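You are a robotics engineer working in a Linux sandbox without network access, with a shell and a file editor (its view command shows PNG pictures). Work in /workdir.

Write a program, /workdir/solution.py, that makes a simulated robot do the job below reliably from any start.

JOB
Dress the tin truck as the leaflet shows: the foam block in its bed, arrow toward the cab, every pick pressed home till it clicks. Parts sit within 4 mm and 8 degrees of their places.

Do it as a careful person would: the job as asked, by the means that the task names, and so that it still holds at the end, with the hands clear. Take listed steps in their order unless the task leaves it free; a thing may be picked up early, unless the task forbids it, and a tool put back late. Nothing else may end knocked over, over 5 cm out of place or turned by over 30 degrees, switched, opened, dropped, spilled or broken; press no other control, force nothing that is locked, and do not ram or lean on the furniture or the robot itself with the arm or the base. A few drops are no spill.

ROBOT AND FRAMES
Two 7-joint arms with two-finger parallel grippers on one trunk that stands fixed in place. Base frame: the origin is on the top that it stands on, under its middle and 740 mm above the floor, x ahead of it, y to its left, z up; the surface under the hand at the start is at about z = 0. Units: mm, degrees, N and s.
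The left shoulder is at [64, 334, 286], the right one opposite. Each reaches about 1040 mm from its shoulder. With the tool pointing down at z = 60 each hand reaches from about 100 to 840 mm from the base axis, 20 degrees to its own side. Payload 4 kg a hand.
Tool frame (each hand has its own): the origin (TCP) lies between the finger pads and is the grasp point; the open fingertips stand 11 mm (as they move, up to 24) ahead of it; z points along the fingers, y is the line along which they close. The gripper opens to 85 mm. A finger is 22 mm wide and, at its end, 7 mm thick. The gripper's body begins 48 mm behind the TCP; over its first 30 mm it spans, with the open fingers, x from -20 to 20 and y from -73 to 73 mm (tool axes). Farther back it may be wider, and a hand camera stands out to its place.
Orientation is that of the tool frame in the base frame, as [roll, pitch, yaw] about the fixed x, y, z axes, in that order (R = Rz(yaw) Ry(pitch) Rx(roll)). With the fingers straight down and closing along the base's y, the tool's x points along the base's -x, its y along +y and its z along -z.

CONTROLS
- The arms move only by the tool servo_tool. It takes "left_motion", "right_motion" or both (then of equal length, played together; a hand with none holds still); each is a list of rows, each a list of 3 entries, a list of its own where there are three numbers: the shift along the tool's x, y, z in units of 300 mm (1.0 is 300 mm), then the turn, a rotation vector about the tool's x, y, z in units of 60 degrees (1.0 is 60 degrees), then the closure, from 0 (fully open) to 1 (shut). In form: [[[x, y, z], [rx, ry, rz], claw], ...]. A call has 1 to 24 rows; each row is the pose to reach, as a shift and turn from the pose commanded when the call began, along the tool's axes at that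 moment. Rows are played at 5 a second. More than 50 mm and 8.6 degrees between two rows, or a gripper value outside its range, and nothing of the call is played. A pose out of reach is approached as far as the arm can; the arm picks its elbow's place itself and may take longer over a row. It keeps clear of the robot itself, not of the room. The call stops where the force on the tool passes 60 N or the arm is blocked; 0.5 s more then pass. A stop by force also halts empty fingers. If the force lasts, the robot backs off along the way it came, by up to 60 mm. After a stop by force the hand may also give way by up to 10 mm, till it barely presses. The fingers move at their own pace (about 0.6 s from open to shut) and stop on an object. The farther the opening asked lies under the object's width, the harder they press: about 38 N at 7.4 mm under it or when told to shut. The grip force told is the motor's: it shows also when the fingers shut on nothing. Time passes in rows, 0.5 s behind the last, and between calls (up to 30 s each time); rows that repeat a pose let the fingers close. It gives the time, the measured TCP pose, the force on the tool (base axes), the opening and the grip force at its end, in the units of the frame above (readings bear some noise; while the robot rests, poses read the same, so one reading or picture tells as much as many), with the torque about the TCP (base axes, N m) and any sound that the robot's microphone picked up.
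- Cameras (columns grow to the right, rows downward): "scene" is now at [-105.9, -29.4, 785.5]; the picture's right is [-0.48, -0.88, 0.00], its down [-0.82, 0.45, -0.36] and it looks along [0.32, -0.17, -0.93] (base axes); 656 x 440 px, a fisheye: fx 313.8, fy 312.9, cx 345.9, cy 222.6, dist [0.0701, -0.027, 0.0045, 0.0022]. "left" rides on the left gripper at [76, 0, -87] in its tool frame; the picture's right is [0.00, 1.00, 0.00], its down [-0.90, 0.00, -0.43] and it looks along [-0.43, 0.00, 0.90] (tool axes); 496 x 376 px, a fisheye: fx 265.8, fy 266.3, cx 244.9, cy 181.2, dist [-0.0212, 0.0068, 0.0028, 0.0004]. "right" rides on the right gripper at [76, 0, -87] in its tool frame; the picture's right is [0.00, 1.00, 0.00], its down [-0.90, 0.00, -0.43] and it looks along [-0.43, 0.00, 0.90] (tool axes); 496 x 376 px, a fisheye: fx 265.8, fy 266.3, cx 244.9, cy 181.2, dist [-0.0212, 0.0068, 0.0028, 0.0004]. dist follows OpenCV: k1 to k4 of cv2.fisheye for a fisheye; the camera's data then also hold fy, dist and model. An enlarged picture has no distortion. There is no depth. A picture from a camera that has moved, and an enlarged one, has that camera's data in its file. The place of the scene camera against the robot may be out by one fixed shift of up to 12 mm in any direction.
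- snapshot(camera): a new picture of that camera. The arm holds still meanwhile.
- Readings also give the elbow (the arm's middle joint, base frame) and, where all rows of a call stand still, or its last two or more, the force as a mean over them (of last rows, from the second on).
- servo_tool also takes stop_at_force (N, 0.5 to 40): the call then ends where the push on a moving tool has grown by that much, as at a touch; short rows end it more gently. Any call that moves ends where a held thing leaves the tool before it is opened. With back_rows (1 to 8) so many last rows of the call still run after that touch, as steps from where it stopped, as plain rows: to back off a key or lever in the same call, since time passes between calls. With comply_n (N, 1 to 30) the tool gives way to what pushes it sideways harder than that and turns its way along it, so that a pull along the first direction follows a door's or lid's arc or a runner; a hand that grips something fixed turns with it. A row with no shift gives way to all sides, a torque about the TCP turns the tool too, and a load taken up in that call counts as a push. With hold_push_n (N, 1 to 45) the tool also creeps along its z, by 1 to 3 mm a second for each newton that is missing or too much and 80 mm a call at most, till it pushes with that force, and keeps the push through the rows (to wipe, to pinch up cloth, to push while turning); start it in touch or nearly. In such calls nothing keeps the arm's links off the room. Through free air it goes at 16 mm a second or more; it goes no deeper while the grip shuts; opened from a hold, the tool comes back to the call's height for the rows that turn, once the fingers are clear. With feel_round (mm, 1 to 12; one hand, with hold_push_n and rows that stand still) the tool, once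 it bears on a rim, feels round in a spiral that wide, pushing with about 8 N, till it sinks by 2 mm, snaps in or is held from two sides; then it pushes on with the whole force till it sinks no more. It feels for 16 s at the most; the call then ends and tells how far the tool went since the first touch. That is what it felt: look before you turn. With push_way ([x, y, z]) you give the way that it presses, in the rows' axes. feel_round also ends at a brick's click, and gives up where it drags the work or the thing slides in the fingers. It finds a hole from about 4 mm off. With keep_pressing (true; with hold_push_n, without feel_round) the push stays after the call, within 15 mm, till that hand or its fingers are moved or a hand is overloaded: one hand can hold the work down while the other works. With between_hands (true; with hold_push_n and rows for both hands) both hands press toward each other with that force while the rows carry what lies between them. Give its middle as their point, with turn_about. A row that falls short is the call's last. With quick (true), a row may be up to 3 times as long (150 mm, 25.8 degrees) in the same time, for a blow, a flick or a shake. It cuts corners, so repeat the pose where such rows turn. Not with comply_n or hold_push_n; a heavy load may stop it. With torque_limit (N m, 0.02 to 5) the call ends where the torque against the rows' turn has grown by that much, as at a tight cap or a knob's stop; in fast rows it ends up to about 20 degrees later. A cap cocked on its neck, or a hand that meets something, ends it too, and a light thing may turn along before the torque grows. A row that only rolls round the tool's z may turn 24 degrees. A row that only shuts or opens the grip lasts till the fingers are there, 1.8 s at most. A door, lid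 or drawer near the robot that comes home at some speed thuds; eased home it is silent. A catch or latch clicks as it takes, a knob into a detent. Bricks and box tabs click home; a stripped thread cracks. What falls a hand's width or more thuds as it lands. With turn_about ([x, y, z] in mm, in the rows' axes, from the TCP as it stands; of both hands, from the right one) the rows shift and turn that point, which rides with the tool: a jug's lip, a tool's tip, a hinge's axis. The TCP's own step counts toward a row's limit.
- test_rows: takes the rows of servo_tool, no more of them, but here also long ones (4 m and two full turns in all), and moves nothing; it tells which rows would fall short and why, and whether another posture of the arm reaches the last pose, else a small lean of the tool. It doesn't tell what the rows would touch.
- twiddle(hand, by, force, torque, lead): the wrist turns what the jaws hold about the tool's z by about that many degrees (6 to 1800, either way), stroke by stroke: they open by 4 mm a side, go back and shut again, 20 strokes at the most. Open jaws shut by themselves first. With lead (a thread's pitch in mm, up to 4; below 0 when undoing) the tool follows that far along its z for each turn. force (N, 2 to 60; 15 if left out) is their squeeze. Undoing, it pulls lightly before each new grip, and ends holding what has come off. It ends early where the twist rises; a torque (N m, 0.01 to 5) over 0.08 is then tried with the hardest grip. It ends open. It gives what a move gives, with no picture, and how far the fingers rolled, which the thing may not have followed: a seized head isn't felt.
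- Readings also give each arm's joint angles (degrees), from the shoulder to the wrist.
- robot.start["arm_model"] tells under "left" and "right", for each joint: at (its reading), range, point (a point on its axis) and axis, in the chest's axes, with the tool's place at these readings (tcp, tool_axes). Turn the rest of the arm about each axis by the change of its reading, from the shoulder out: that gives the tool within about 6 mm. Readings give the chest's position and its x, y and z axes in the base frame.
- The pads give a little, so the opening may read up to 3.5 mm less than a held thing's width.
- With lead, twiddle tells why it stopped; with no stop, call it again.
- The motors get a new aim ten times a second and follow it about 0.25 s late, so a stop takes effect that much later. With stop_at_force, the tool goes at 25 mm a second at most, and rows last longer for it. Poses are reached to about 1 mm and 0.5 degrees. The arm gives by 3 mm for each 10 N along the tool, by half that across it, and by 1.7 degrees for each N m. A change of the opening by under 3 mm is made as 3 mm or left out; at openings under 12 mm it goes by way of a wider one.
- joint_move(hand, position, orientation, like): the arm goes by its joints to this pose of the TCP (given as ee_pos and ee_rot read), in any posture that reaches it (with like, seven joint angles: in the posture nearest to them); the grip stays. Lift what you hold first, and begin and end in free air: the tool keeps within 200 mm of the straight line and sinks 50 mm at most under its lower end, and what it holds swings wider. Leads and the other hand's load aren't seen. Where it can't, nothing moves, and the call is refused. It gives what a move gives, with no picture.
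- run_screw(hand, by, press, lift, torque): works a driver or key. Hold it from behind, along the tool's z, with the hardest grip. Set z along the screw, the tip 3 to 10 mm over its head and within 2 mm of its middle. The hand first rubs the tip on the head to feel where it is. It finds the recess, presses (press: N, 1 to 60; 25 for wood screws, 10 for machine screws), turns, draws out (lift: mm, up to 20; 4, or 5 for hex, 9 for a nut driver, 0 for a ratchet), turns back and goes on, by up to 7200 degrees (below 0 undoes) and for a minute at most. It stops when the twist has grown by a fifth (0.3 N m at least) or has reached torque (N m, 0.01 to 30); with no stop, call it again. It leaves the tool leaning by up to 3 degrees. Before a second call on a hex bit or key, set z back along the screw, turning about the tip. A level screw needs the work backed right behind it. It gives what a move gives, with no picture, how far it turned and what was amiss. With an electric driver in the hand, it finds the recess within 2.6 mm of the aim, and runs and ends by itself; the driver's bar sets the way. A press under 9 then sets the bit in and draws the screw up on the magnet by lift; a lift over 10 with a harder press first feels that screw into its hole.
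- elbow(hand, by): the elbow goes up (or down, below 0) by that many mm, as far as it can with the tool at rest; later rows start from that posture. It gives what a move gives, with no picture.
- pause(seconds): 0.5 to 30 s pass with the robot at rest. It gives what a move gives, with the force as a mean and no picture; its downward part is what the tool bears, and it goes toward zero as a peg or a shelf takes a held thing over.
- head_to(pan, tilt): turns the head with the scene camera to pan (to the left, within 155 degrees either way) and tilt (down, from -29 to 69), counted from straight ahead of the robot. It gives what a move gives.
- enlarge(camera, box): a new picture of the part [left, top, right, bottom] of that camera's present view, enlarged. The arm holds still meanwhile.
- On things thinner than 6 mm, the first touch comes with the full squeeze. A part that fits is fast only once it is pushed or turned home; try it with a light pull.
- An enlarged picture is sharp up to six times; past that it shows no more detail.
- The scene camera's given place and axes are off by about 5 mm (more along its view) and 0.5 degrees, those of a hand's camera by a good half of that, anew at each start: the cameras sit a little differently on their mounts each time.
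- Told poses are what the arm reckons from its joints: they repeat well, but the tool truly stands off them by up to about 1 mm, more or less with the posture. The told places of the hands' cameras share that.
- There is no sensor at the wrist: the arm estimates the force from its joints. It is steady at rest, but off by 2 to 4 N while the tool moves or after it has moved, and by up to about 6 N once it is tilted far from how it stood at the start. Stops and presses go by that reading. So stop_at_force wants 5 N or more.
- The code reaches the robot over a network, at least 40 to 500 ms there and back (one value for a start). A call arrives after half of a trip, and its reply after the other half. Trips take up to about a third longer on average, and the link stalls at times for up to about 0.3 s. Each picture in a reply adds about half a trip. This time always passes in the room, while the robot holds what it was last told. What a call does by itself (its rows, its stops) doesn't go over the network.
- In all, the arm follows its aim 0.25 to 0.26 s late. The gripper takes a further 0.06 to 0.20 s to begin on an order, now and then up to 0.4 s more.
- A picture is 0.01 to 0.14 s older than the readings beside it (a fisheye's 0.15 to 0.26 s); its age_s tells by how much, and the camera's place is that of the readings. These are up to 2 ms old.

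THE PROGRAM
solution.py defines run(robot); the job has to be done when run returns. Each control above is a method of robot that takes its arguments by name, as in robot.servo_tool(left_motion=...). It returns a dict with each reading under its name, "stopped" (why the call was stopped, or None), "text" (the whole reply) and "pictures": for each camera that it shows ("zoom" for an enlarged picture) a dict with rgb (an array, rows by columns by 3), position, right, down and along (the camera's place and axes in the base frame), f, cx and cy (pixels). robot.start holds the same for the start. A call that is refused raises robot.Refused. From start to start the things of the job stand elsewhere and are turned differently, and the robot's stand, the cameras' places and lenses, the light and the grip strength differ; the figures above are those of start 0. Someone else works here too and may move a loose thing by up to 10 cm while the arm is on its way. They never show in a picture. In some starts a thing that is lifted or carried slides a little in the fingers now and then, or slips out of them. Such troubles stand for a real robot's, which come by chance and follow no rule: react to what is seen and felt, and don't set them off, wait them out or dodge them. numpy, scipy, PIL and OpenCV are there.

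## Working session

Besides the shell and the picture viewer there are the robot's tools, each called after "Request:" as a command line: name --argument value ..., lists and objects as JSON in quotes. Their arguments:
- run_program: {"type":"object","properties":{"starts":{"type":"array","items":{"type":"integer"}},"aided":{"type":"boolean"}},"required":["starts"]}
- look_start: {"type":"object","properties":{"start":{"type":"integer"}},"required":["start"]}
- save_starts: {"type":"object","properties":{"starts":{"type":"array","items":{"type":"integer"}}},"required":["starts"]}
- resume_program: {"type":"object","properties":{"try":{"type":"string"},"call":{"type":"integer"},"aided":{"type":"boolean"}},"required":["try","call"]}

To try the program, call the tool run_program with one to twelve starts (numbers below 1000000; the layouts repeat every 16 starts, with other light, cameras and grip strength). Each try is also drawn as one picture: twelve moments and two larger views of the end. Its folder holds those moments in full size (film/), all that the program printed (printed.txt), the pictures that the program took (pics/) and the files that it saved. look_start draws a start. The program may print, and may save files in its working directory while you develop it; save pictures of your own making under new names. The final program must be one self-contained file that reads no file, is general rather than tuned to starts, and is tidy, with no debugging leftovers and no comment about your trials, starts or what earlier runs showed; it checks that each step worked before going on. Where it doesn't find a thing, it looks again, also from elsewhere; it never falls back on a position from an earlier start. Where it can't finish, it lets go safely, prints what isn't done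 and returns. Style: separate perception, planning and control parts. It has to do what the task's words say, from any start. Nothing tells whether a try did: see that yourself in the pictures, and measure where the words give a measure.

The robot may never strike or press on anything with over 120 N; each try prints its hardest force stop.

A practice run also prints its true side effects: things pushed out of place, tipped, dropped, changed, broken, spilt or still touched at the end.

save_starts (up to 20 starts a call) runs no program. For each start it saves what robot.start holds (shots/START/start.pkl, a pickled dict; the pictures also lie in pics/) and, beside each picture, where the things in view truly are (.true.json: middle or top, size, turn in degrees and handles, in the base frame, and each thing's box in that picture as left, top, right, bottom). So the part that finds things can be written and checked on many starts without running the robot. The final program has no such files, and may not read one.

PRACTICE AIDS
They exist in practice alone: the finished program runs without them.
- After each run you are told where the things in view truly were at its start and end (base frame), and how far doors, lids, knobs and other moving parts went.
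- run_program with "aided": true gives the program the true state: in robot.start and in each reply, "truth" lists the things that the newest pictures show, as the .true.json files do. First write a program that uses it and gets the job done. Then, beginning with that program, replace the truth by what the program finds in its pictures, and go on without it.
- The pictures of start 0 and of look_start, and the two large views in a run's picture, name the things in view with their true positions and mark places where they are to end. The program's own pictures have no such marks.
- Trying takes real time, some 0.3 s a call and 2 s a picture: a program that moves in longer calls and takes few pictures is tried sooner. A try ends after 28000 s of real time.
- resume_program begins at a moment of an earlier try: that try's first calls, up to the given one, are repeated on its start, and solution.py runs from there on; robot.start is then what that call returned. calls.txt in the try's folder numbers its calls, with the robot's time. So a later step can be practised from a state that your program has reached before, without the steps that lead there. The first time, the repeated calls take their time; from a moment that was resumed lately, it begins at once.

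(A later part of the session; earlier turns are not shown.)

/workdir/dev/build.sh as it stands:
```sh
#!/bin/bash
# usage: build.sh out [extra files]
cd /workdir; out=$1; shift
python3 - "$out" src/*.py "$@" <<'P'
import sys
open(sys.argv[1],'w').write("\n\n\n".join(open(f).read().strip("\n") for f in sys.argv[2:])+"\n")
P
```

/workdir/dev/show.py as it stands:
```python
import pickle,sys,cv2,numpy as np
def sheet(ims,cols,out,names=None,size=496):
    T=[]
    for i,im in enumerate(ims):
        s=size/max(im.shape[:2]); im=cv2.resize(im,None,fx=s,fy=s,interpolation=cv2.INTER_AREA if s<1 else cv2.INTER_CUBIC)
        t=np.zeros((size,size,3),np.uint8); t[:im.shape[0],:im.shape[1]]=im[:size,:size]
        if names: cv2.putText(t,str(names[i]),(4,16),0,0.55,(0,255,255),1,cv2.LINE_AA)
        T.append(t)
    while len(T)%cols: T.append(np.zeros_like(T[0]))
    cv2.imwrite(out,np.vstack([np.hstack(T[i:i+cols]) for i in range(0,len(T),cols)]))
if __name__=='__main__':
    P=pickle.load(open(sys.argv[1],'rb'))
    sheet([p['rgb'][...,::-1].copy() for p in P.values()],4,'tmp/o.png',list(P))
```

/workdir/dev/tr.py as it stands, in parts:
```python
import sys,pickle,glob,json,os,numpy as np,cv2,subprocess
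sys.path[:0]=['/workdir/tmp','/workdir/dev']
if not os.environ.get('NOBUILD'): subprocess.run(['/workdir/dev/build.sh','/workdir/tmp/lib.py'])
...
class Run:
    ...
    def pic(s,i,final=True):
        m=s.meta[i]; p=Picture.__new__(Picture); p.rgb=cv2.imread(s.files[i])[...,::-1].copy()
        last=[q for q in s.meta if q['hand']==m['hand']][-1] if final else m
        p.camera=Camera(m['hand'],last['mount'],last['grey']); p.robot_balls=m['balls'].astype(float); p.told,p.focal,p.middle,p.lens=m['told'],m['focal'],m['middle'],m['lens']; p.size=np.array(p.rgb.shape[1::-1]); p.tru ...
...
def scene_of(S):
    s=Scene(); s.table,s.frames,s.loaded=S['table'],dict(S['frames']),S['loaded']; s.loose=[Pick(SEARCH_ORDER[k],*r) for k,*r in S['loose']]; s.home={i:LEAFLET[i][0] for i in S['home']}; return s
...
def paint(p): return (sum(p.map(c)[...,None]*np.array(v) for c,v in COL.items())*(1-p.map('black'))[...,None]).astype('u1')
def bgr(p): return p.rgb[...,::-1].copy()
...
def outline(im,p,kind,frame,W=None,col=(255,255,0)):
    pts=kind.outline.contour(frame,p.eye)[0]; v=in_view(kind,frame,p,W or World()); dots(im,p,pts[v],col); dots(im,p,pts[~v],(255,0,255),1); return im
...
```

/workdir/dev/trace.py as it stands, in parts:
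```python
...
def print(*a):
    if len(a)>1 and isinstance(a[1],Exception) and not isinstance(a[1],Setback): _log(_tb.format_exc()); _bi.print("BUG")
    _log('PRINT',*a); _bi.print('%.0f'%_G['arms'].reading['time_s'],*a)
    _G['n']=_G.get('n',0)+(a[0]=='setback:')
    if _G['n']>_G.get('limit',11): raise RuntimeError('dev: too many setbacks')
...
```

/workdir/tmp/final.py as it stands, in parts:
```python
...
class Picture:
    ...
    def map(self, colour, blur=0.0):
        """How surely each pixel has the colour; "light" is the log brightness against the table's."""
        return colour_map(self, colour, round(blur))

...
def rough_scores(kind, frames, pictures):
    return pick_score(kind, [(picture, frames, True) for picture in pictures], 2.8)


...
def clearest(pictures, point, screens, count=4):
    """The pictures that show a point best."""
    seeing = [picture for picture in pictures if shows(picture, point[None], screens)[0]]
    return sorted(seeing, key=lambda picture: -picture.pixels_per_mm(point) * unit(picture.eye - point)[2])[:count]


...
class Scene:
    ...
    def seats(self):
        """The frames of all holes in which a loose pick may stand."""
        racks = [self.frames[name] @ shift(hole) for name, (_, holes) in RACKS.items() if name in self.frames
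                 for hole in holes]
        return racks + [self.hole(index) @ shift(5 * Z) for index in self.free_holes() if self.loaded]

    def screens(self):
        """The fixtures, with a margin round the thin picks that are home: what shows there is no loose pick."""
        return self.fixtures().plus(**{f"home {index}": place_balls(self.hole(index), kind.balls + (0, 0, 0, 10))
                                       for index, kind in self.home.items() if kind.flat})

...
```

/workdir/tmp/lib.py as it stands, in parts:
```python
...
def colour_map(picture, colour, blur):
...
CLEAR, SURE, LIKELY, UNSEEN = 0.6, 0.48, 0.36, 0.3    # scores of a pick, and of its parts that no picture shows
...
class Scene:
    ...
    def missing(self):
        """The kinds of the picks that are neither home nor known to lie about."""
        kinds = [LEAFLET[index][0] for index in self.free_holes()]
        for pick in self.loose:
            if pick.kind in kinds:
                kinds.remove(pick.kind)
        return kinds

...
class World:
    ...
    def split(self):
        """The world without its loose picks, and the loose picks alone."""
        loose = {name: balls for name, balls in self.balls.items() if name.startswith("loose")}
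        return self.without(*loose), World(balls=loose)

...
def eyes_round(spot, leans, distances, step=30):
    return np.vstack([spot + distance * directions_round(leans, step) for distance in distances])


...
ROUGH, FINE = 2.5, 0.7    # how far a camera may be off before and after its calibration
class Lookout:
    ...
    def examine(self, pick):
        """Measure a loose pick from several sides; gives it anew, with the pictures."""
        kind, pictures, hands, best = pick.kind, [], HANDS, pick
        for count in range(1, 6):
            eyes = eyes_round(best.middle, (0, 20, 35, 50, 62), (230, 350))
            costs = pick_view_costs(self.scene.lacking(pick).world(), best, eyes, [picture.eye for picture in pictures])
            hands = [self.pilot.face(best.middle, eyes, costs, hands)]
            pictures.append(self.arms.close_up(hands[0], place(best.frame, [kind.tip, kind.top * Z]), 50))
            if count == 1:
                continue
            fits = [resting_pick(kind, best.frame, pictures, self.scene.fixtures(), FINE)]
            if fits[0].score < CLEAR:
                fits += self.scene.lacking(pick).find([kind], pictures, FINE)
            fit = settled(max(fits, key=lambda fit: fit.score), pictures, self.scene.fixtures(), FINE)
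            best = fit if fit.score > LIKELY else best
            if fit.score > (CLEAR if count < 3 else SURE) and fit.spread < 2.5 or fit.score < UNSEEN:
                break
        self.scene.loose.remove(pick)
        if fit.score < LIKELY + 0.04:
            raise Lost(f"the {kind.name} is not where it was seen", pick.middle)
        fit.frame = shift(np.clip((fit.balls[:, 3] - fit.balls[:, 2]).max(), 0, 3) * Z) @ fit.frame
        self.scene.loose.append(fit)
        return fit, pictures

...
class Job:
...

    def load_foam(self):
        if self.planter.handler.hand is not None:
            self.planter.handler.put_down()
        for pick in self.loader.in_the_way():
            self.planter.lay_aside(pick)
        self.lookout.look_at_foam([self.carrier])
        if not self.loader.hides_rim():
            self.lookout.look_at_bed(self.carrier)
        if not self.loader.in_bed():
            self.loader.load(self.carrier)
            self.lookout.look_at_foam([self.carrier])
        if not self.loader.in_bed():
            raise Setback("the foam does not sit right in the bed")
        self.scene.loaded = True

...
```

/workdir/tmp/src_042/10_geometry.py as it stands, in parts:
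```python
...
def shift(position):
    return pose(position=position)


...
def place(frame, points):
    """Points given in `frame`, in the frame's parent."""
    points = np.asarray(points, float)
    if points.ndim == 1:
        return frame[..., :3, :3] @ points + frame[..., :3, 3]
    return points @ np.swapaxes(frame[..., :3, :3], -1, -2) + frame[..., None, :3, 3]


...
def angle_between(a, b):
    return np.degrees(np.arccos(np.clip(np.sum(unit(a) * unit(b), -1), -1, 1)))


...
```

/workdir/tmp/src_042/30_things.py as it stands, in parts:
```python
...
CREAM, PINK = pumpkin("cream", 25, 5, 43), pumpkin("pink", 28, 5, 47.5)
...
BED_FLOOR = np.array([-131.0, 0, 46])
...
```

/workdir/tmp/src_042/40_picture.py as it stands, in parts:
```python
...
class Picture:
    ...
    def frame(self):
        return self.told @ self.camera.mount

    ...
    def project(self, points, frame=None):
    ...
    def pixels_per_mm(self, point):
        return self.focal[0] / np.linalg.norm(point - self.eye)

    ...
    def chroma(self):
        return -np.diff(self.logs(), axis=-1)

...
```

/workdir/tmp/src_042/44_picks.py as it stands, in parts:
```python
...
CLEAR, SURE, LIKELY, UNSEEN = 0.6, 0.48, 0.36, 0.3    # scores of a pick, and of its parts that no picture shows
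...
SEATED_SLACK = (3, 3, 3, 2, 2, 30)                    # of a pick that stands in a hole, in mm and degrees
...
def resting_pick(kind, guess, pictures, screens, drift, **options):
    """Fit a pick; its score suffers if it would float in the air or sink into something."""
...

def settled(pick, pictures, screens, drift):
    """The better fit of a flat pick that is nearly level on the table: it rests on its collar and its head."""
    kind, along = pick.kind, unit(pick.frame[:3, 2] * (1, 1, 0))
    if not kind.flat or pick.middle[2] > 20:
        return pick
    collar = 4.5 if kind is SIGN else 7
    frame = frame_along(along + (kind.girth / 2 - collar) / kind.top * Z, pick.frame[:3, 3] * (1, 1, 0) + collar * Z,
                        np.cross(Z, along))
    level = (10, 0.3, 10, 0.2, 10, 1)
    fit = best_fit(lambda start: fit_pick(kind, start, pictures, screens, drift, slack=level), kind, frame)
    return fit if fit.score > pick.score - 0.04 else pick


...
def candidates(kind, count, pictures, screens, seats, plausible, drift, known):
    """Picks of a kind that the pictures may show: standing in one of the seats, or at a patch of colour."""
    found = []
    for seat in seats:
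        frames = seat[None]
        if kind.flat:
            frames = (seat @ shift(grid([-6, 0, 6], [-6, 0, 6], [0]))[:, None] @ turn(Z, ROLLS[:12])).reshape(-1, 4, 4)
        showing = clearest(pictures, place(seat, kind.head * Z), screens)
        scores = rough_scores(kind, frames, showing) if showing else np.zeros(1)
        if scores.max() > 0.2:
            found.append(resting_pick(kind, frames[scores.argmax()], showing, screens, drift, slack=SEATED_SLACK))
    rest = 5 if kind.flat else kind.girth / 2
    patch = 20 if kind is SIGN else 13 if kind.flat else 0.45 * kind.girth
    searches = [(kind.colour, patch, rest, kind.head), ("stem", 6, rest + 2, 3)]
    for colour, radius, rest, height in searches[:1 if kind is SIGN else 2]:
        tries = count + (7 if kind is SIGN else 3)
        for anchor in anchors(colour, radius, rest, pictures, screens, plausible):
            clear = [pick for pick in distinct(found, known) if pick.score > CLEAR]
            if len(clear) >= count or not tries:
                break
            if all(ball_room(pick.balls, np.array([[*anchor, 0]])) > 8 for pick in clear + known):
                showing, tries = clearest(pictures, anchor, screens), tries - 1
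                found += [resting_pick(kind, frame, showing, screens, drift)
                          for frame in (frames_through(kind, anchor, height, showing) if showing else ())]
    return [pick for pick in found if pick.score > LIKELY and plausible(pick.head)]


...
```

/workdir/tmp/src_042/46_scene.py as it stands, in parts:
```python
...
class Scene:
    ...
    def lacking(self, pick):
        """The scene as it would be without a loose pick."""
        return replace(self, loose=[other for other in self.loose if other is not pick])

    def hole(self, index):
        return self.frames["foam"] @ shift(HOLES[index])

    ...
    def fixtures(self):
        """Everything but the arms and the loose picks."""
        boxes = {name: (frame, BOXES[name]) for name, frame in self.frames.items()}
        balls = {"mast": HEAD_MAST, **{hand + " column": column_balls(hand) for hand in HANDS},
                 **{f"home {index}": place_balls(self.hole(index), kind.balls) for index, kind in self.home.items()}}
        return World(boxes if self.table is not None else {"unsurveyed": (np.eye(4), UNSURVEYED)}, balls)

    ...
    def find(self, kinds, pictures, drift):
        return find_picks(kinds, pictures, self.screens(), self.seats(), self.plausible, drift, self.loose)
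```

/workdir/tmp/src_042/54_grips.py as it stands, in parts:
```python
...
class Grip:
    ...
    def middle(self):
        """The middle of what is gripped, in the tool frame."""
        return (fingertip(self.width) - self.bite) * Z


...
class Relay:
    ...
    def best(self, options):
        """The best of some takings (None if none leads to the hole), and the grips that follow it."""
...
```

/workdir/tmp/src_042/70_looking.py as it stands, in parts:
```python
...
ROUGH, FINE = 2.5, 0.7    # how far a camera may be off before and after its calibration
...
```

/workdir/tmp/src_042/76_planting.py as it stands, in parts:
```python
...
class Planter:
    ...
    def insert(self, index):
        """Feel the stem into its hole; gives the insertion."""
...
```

```bash
cd /workdir; cat > tmp/e.py <<'E'
import sys
sys.path.insert(0,'/workdir/dev'); from ed import *
sub('44','''def settled(pick, pictures, screens, drift):''','''def seated_pick(kind, guess, pictures, screens, drift):
    """Fit a pick that stands in a hole. A rack hides all of a round pick's stem, so there the head counts for more."""
    pick = resting_pick(kind, guess, pictures, screens, drift, slack=SEATED_SLACK)
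    if not kind.flat and guess[2, 3] < BED_FLOOR[2]:
        pick.score += np.clip(pick.score - UNSEEN, 0, 0.15)
    return pick


def settled(pick, pictures, screens, drift):''')
sub('44','''found.append(resting_pick(kind, frames[scores.argmax()], showing, screens, drift, slack=SEATED_SLACK))''',
'''found.append(seated_pick(kind, frames[scores.argmax()], showing, screens, drift))''')
E
python tmp/e.py; cat > tmp/a.py <<'E'
from tr import *
# replay each examine of the cream pumpkin with the pictures it took
for n in (136,152,168):
    R=Run(n,'044')
    for k,S in enumerate(R.states):
        if S['at']!='examine': continue
        sc=scene_of(S); pick=[p for p in sc.loose if p.kind is CREAM][0]
        if pick.middle[1]<-300: continue
        P=[]; best=pick; out=[]
        for i in range(S['pic'],S['pic']+5):
            if i>=len(R.meta): break
            p=R.pic(i)
            if p.lens is not None or np.linalg.norm(p.project(pick.middle)-p.size/2)>60: break
            P.append(p)
            if len(P)==1: continue
            fits=[resting_pick(CREAM,best.frame,P,sc.fixtures(),FINE)]
            if fits[0].score<CLEAR: fits+=sc.lacking(pick).find([CREAM],P,FINE)
            fit=max(fits,key=lambda f:f.score); best=fit if fit.score>LIKELY else best
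            out.append('s%.2f sp%.1f tilt%.0f e%.1f'%(fit.score,fit.spread,angle_between(fit.frame[:3,2],Z),np.linalg.norm(fit.head-(410,-137.5,58))))
        print(n,S['pic'],out)
E
export OMP_NUM_THREADS=1; PYTHONPATH=$PYTHONPATH:dev python tmp/a.py; ls runs/*/t.pkl | sed 's/runs.//; s/.t.pkl//' | tr '\n' ' '
```

```text
136 35 ['s0.50 sp2.0 tilt0 e1.2', 's0.43 sp1.9 tilt0 e1.0', 's0.37 sp1.9 tilt0 e1.2']
136 49 ['s0.17 sp4.4 tilt19 e1.1']
136 68 ['s0.49 sp2.0 tilt0 e1.2', 's0.43 sp1.7 tilt0 e0.8', 's0.40 sp1.6 tilt0 e1.1', 's0.47 sp1.7 tilt0 e1.3']
136 80 []
136 92 ['s0.59 sp1.8 tilt0 e0.8', 's0.51 sp1.7 tilt0 e0.8', 's0.53 sp1.7 tilt0 e1.1', 's0.49 sp1.8 tilt0 e1.1']
136 126 ['s0.60 sp1.8 tilt0 e1.4', 's0.56 sp1.7 tilt0 e1.1']
152 35 ['s0.64 sp1.8 tilt0 e1.1', 's0.65 sp1.8 tilt0 e1.0', 's0.60 sp1.8 tilt0 e1.1', 's0.65 sp1.7 tilt0 e0.7']
168 35 ['s0.60 sp1.8 tilt0 e1.2']
014_start32 014_start46 015_start32 015_start35 015_start36 015_start38 016_start32 016_start35 016_start36 017_start36 018_start36 019_start32 019_start38 020_start25 020_start30 021_start27 022_start40 022_start41 022_start42 022_start46 023_start56 023_start57 023_start58 023_start62 025_start56 026_start56 027_start56 028_start64 028_start65 028_start67 028_start73 029_start73 030_start73 031_start73 032_start66 032_start68 032_start69 032_start70 032_start71 032_start75 032_start76 032_start89 033_start77 033_start79 033_start81 033_start85 033_start87 033_start88 033_start90 033_start94 034_start16 034_start17 034_start18 034_start19 034_start20 034_start21 034_start22 034_start23 035_start18 035_start19 035_start22 035_start24 035_start25 035_start26 035_start27 035_start28 036_start18 036_start19 036_start22 036_start24 036_start26 036_start27 036_start29 038_start101 038_start102 041_start101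 041_start110 041_start111 044_start136 044_start152 044_start168 
```

```bash
cd /workdir; cat > tmp/a.py <<'E'
from tr import *
R=Run(136,'044'); F=shift((410,-137.5,34)); ims=[]; row2=[]
for i in (35,36,37,49,50):
    p=R.pic(i); ims.append(cv2.resize(outline(bgr(p),p,CREAM,F),(250,250))); row2.append(cv2.resize(paint(p),(250,250)))
    u=p.project(place(F,24*Z)); r=int(16*p.pixels_per_mm(place(F,24*Z))); c=p.chroma()[int(u[1])-r:int(u[1])+r,int(u[0])-r:int(u[0])+r].reshape(-1,2)-p.camera.grey
    print(i,p.camera.name,(p.camera.grey*100).round(),(np.percentile(c,[15,50,85],axis=0)*100).round().tolist())
cv2.imwrite('tmp/o.png',np.vstack([np.hstack(ims),np.hstack(row2)]))
E
export OMP_NUM_THREADS=1; PYTHONPATH=$PYTHONPATH:dev python tmp/a.py; sed -n 92,149p src/40_picture.py
```

```text
35 left [ 6. 12.] [[5.0, 15.0], [6.0, 18.0], [8.0, 22.0]]
36 left [ 6. 12.] [[6.0, 18.0], [10.0, 24.0], [13.0, 28.0]]
37 left [ 6. 12.] [[6.0, 18.0], [11.0, 27.0], [15.0, 37.0]]
49 left [ 6. 12.] [[6.0, 18.0], [10.0, 23.0], [12.0, 27.0]]
50 left [ 6. 12.] [[6.0, 20.0], [11.0, 28.0], [15.0, 37.0]]
        return self.focal[0] / np.linalg.norm(point - self.eye)

    def sees(self, point, border=0):
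        """Whether a point lies in the picture, above the part that the fingers hide."""
        pixel = self.project(point)
        return self.holds(pixel, border) & ((self.lens is None) | (pixel[..., 1] < FINGER_ROW))

    def logs(self):
        return np.log(cv2.GaussianBlur(self.rgb.astype(np.float32), (0, 0), 0.7) + 6)

    def chroma(self):
        return -np.diff(self.logs(), axis=-1)

    def cells(self):
        cells = np.clip((self.chroma() - self.camera.grey - CHROMA_LOW) / CHROMA_STEP, 0, CHROMA_CELLS - 1)
        return (cells.astype(int) @ (CHROMA_CELLS, 1)).astype(np.uint16)

    def map(self, colour, blur=0.0):
        """How surely each pixel has the colour; "light" is the log brightness against the table's."""
        return colour_map(self, colour, round(blur))

    def read(self, colours, points, blur=0.0):
        """Map values at points (..., sample, k, 3) with one colour for each sample; nan outside the picture."""
        pixels, values = self.project(points), np.empty(points.shape[:-1], np.float32)
        for colour in set(colours):
            some = np.asarray(colours) == colour
            values[..., some, :] = look_up(self.map(colour, blur), pixels[..., some, :, :])
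        return values


@functools.lru_cache(maxsize=130)
def colour_map(picture, colour, blur):
    if blur:
        values = cv2.GaussianBlur(picture.map(colour), (0, 0), blur)
    elif colour == "light":
        light = picture.logs().mean(-1)
        table = light[picture.map("grey") > 0.5]
        values = light - np.percentile(table if table.size > light.size / 8 else light, 60)
    elif colour == "black":
        values = picture.map("grey+tin+cream") * np.clip((-0.28 - picture.map("light")) / 0.25, 0, 1)
    elif colour == "white":
        values = picture.map("tin+tin+cream") / 2 * np.clip((picture.map("light") + 0.4) / 0.4, 0, 1)
    elif colour == "dowel":    # brown, and thin or darker than the wood round it
        brown, window = picture.map("wood+orange"), np.ones((41, 41), np.uint8)
        darker = np.clip((cv2.morphologyEx(picture.map("light"), cv2.MORPH_BLACKHAT, window) - 0.12) / 0.25, 0, 1)
        values = np.maximum(cv2.morphologyEx(brown, cv2.MORPH_TOPHAT, window), brown * darker)
    else:
        values = sum(colour_table()[part] for part in colour.split("+"))[picture.cells]
    return values.astype(np.float32)


def look_up(image, pixels):
    flat = np.clip(pixels.reshape(-1, 2), -9, 9999).astype(np.float32)
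    padded = np.resize(flat, (-(-len(flat) // 512), 512, 2))
    values = cv2.remap(image, padded, None, cv2.INTER_LINEAR, borderValue=np.nan)
    return values.ravel()[:len(flat)].reshape(pixels.shape[:-1])
```

View /workdir/tmp/o.png

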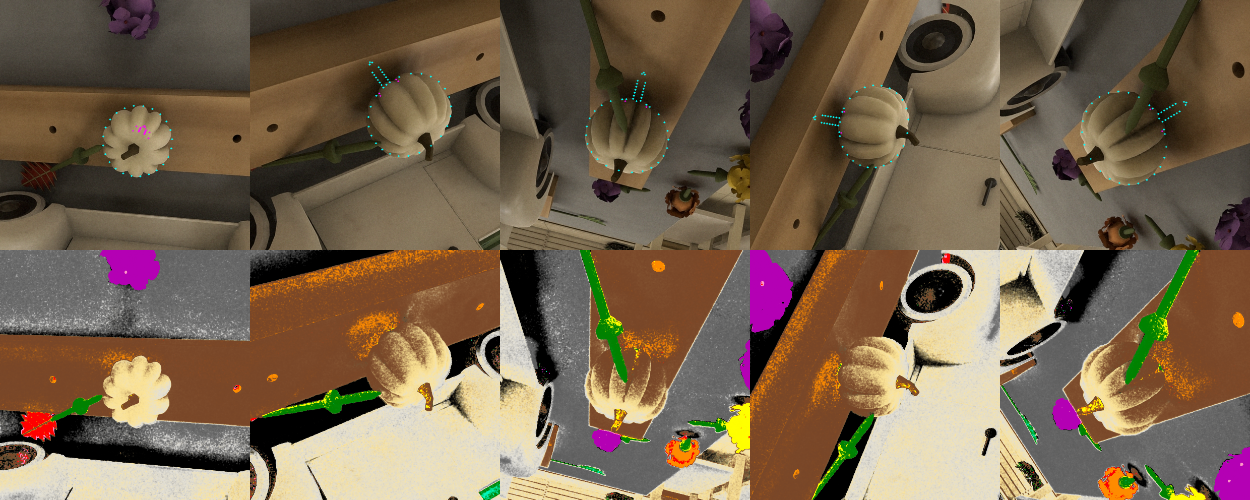

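```bash
cd /workdir; cat > tmp/e.py <<'E'
import sys
sys.path.insert(0,'/workdir/dev'); from ed import *
sub('70','''            eyes = eyes_round(best.middle, (0, 20, 35, 50, 62), (230, 350))
''','''            blends_in = kind is CREAM and best.standing    # from the side, with the rack and the truck
            eyes = eyes_round(best.middle, (0, 15, 30) if blends_in else (0, 20, 35, 50, 62), (230, 350))
''')
E
python tmp/e.py; dev/build.sh tmp/lib.py; cat > tmp/b.py <<'E'
import os; os.environ['NOBUILD']='1'
from tr import *
new=lib.seated_pick
def old(kind,guess,pictures,screens,drift): return resting_pick(kind,guess,pictures,screens,drift,slack=SEATED_SLACK)
for name in sys.argv[1:]:
    run,n=name.split('_start'); R=Run(int(n),run)
    S=[S for S in R.states if S['at']=='load_foam'][0]; idx=[i for i in range(20) if i<S['pic']]
    P=[R.pic(i,False) for i in idx]
    for p in P: p.camera.grey=[m for m in R.meta if m['hand']==p.camera.name][-1]['grey']
    T={}
    for m in R.meta[:S['pic']]:
        for t in m['truth']:
            if 'pick' in t['name'] and 'rack' not in t['name']: T[(t['name'],tuple(np.round(np.array(t['centre'])/15)))]=t
    out=[]
    for f in (old,new):
        lib.seated_pick=f; sc=scene_of(S); sc.loose=[]; found=sc.find(sc.missing(),P,ROUGH); bad=[]; good=0
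        for p in found:
            tt=[t for t in T.values() if p.kind.name in t['name']]
            t=min(tt,key=lambda t:np.linalg.norm(t['centre']-p.middle)) if tt else None
            if t is None or np.linalg.norm(t['centre']-p.middle)>20 or abs(angle_between(p.frame[:3,2],Z)-t['tilt'])>35: bad.append('%s s%.2f st%d'%(p.kind.name,p.score,p.standing))
            else: good+=p.score>SURE
        out.append((good,bad))
    print(name,*out,flush=True); colour_map.cache_clear()
E
export OMP_NUM_THREADS=1 PYTHONPATH=$PYTHONPATH:dev; (timeout 560 python tmp/b.py 034_start16 034_start17 034_start18 034_start19 034_start20 034_start21 034_start22 034_start23 044_start136 044_start152 044_start168 041_start101 > tmp/b1.txt 2>&1 &); timeout 560 python tmp/b.py 035_start24 035_start25 035_start26 035_start27 035_start28 036_start29 041_start110 041_start111 033_start87 033_start88 032_start70 032_start75 > tmp/b2.txt 2>&1; sleep 10; cat tmp/b1.txt tmp/b2.txt
```

```text
034_start16 (10, []) (10, [])
034_start17 (np.int64(10), []) (np.int64(10), [])
034_start18 (np.int64(9), ['orange blossom s0.42 st0']) (np.int64(9), ['orange blossom s0.42 st0'])
034_start19 (np.int64(10), []) (np.int64(10), [])
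034_start20 (12, []) (12, [])
034_start21 (8, ['purple blossom s0.56 st0', 'yellow blossom s0.48 st0']) (np.int64(8), ['purple blossom s0.56 st0', 'yellow blossom s0.48 st0'])
034_start22 (9, ['orange blossom s0.41 st0']) (np.int64(9), ['orange blossom s0.52 st1'])
034_start23 (8, ['purple blossom s0.53 st0', 'orange blossom s0.42 st0']) (np.int64(8), ['purple blossom s0.53 st0', 'orange blossom s0.42 st0'])
035_start24 (np.int64(8), ['purple blossom s0.50 st0', 'green leaf s0.43 st0']) (np.int64(9), ['purple blossom s0.50 st0', 'green leaf s0.43 st0'])
035_start25 (9, ['green leaf s0.47 st0']) (9, ['green leaf s0.47 st0'])
035_start26 (8, ['orange blossom s0.50 st0', 'red leaf s0.37 st0']) (8, ['orange blossom s0.50 st0', 'red leaf s0.37 st0'])
035_start27 (10, []) (10, [])
035_start28 (np.int64(9), ['orange blossom s0.47 st0']) (np.int64(9), ['orange blossom s0.47 st0'])
036_start29 (np.int64(11), []) (np.int64(11), [])
041_start110 (9, ['purple blossom s0.61 st0']) (9, ['purple blossom s0.61 st0'])
041_start111 (11, []) (11, [])
```

```bash
cd /workdir; cat > tmp/e.py <<'E'
import sys
sys.path.insert(0,'/workdir/dev'); from ed import *
sub('44','''    """Fit a pick that stands in a hole. A rack hides all of a round pick's stem, so there the head counts for more."""''',
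'''    """Fit a pick that stands in a hole. In a rack the cream pumpkin shows only its pale head, which counts double."""''')
sub('44','''    if not kind.flat and guess[2, 3] < BED_FLOOR[2]:''','''    if kind is CREAM and guess[2, 3] < BED_FLOOR[2]:''')
E
python tmp/e.py; pkill -f tmp/b.py; dev/build.sh tmp/final.py; python tmp/lint.py; dev/build.sh tmp/lib.py
cat > tmp/b.py <<'E'
import os; os.environ['NOBUILD']='1'
from tr import *
for name in sys.argv[1:]:
    run,n=name.split('_start'); R=Run(int(n),run)
    S=[S for S in R.states if S['at']=='load_foam'][0]
    P=[R.pic(i,False) for i in range(20) if i<S['pic']]
    for p in P: p.camera.grey=[m for m in R.meta if m['hand']==p.camera.name][-1]['grey']
    sc=scene_of(S); sc.loose=[]; out=[]
    for seat in sc.seats():
        sh=clearest(P,place(seat,24*Z),sc.screens())
        if sh and rough_scores(CREAM,seat[None],sh).max()>0.2: out.append(round(seated_pick(CREAM,seat,sh,sc.screens(),ROUGH).score,2))
    print(name,sorted(map(float,out))[-2:],end='; ',flush=True); colour_map.cache_clear()
E
export OMP_NUM_THREADS=1 PYTHONPATH=$PYTHONPATH:dev; timeout 500 python tmp/b.py $(ls runs/03[2-6]*/t.pkl runs/04*/t.pkl | sed 's/runs.//; s/.t.pkl//' | grep -v "036_\|035_start1\|035_start22") 2>&1 | tail -5
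```

```text
032_start66 []; 032_start68 []; 032_start69 []; 032_start70 []; 032_start71 []; 032_start75 []; 032_start76 []; 032_start89 []; 033_start77 []; 033_start79 []; 033_start81 []; 033_start85 []; 033_start87 []; 033_start88 [0.65]; 033_start90 []; 033_start94 []; 034_start16 []; 034_start17 []; 034_start18 []; 034_start19 []; 034_start20 []; 034_start21 []; 034_start22 []; 034_start23 []; 035_start24 [0.52]; 035_start25 []; 035_start26 []; 035_start27 []; 035_start28 []; 041_start101 []; 041_start110 [0.17]; 041_start111 []; 044_start136 [0.63]; 044_start152 [0.65]; 044_start168 [0.64]; 
```

```bash
cd /workdir; dev/build.sh solution.py; cmp solution.py tmp/final.py && echo same; diff tmp/good_042.py solution.py
```

```text
same
978a979,986
> def seated_pick(kind, guess, pictures, screens, drift):
>     """Fit a pick that stands in a hole. In a rack the cream pumpkin shows only its pale head, which counts double."""
>     pick = resting_pick(kind, guess, pictures, screens, drift, slack=SEATED_SLACK)
>     if kind is CREAM and guess[2, 3] < BED_FLOOR[2]:
>         pick.score += np.clip(pick.score - UNSEEN, 0, 0.15)
>     return pick
> 
> 
1084c1092
<             found.append(resting_pick(kind, frames[scores.argmax()], showing, screens, drift, slack=SEATED_SLACK))
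---
>             found.append(seated_pick(kind, frames[scores.argmax()], showing, screens, drift))
2286c2294,2295
<             eyes = eyes_round(best.middle, (0, 20, 35, 50, 62), (230, 350))
---
>             blends_in = kind is CREAM and best.standing    # from the side, with the rack and the truck
>             eyes = eyes_round(best.middle, (0, 15, 30) if blends_in else (0, 20, 35, 50, 62), (230, 350))
```

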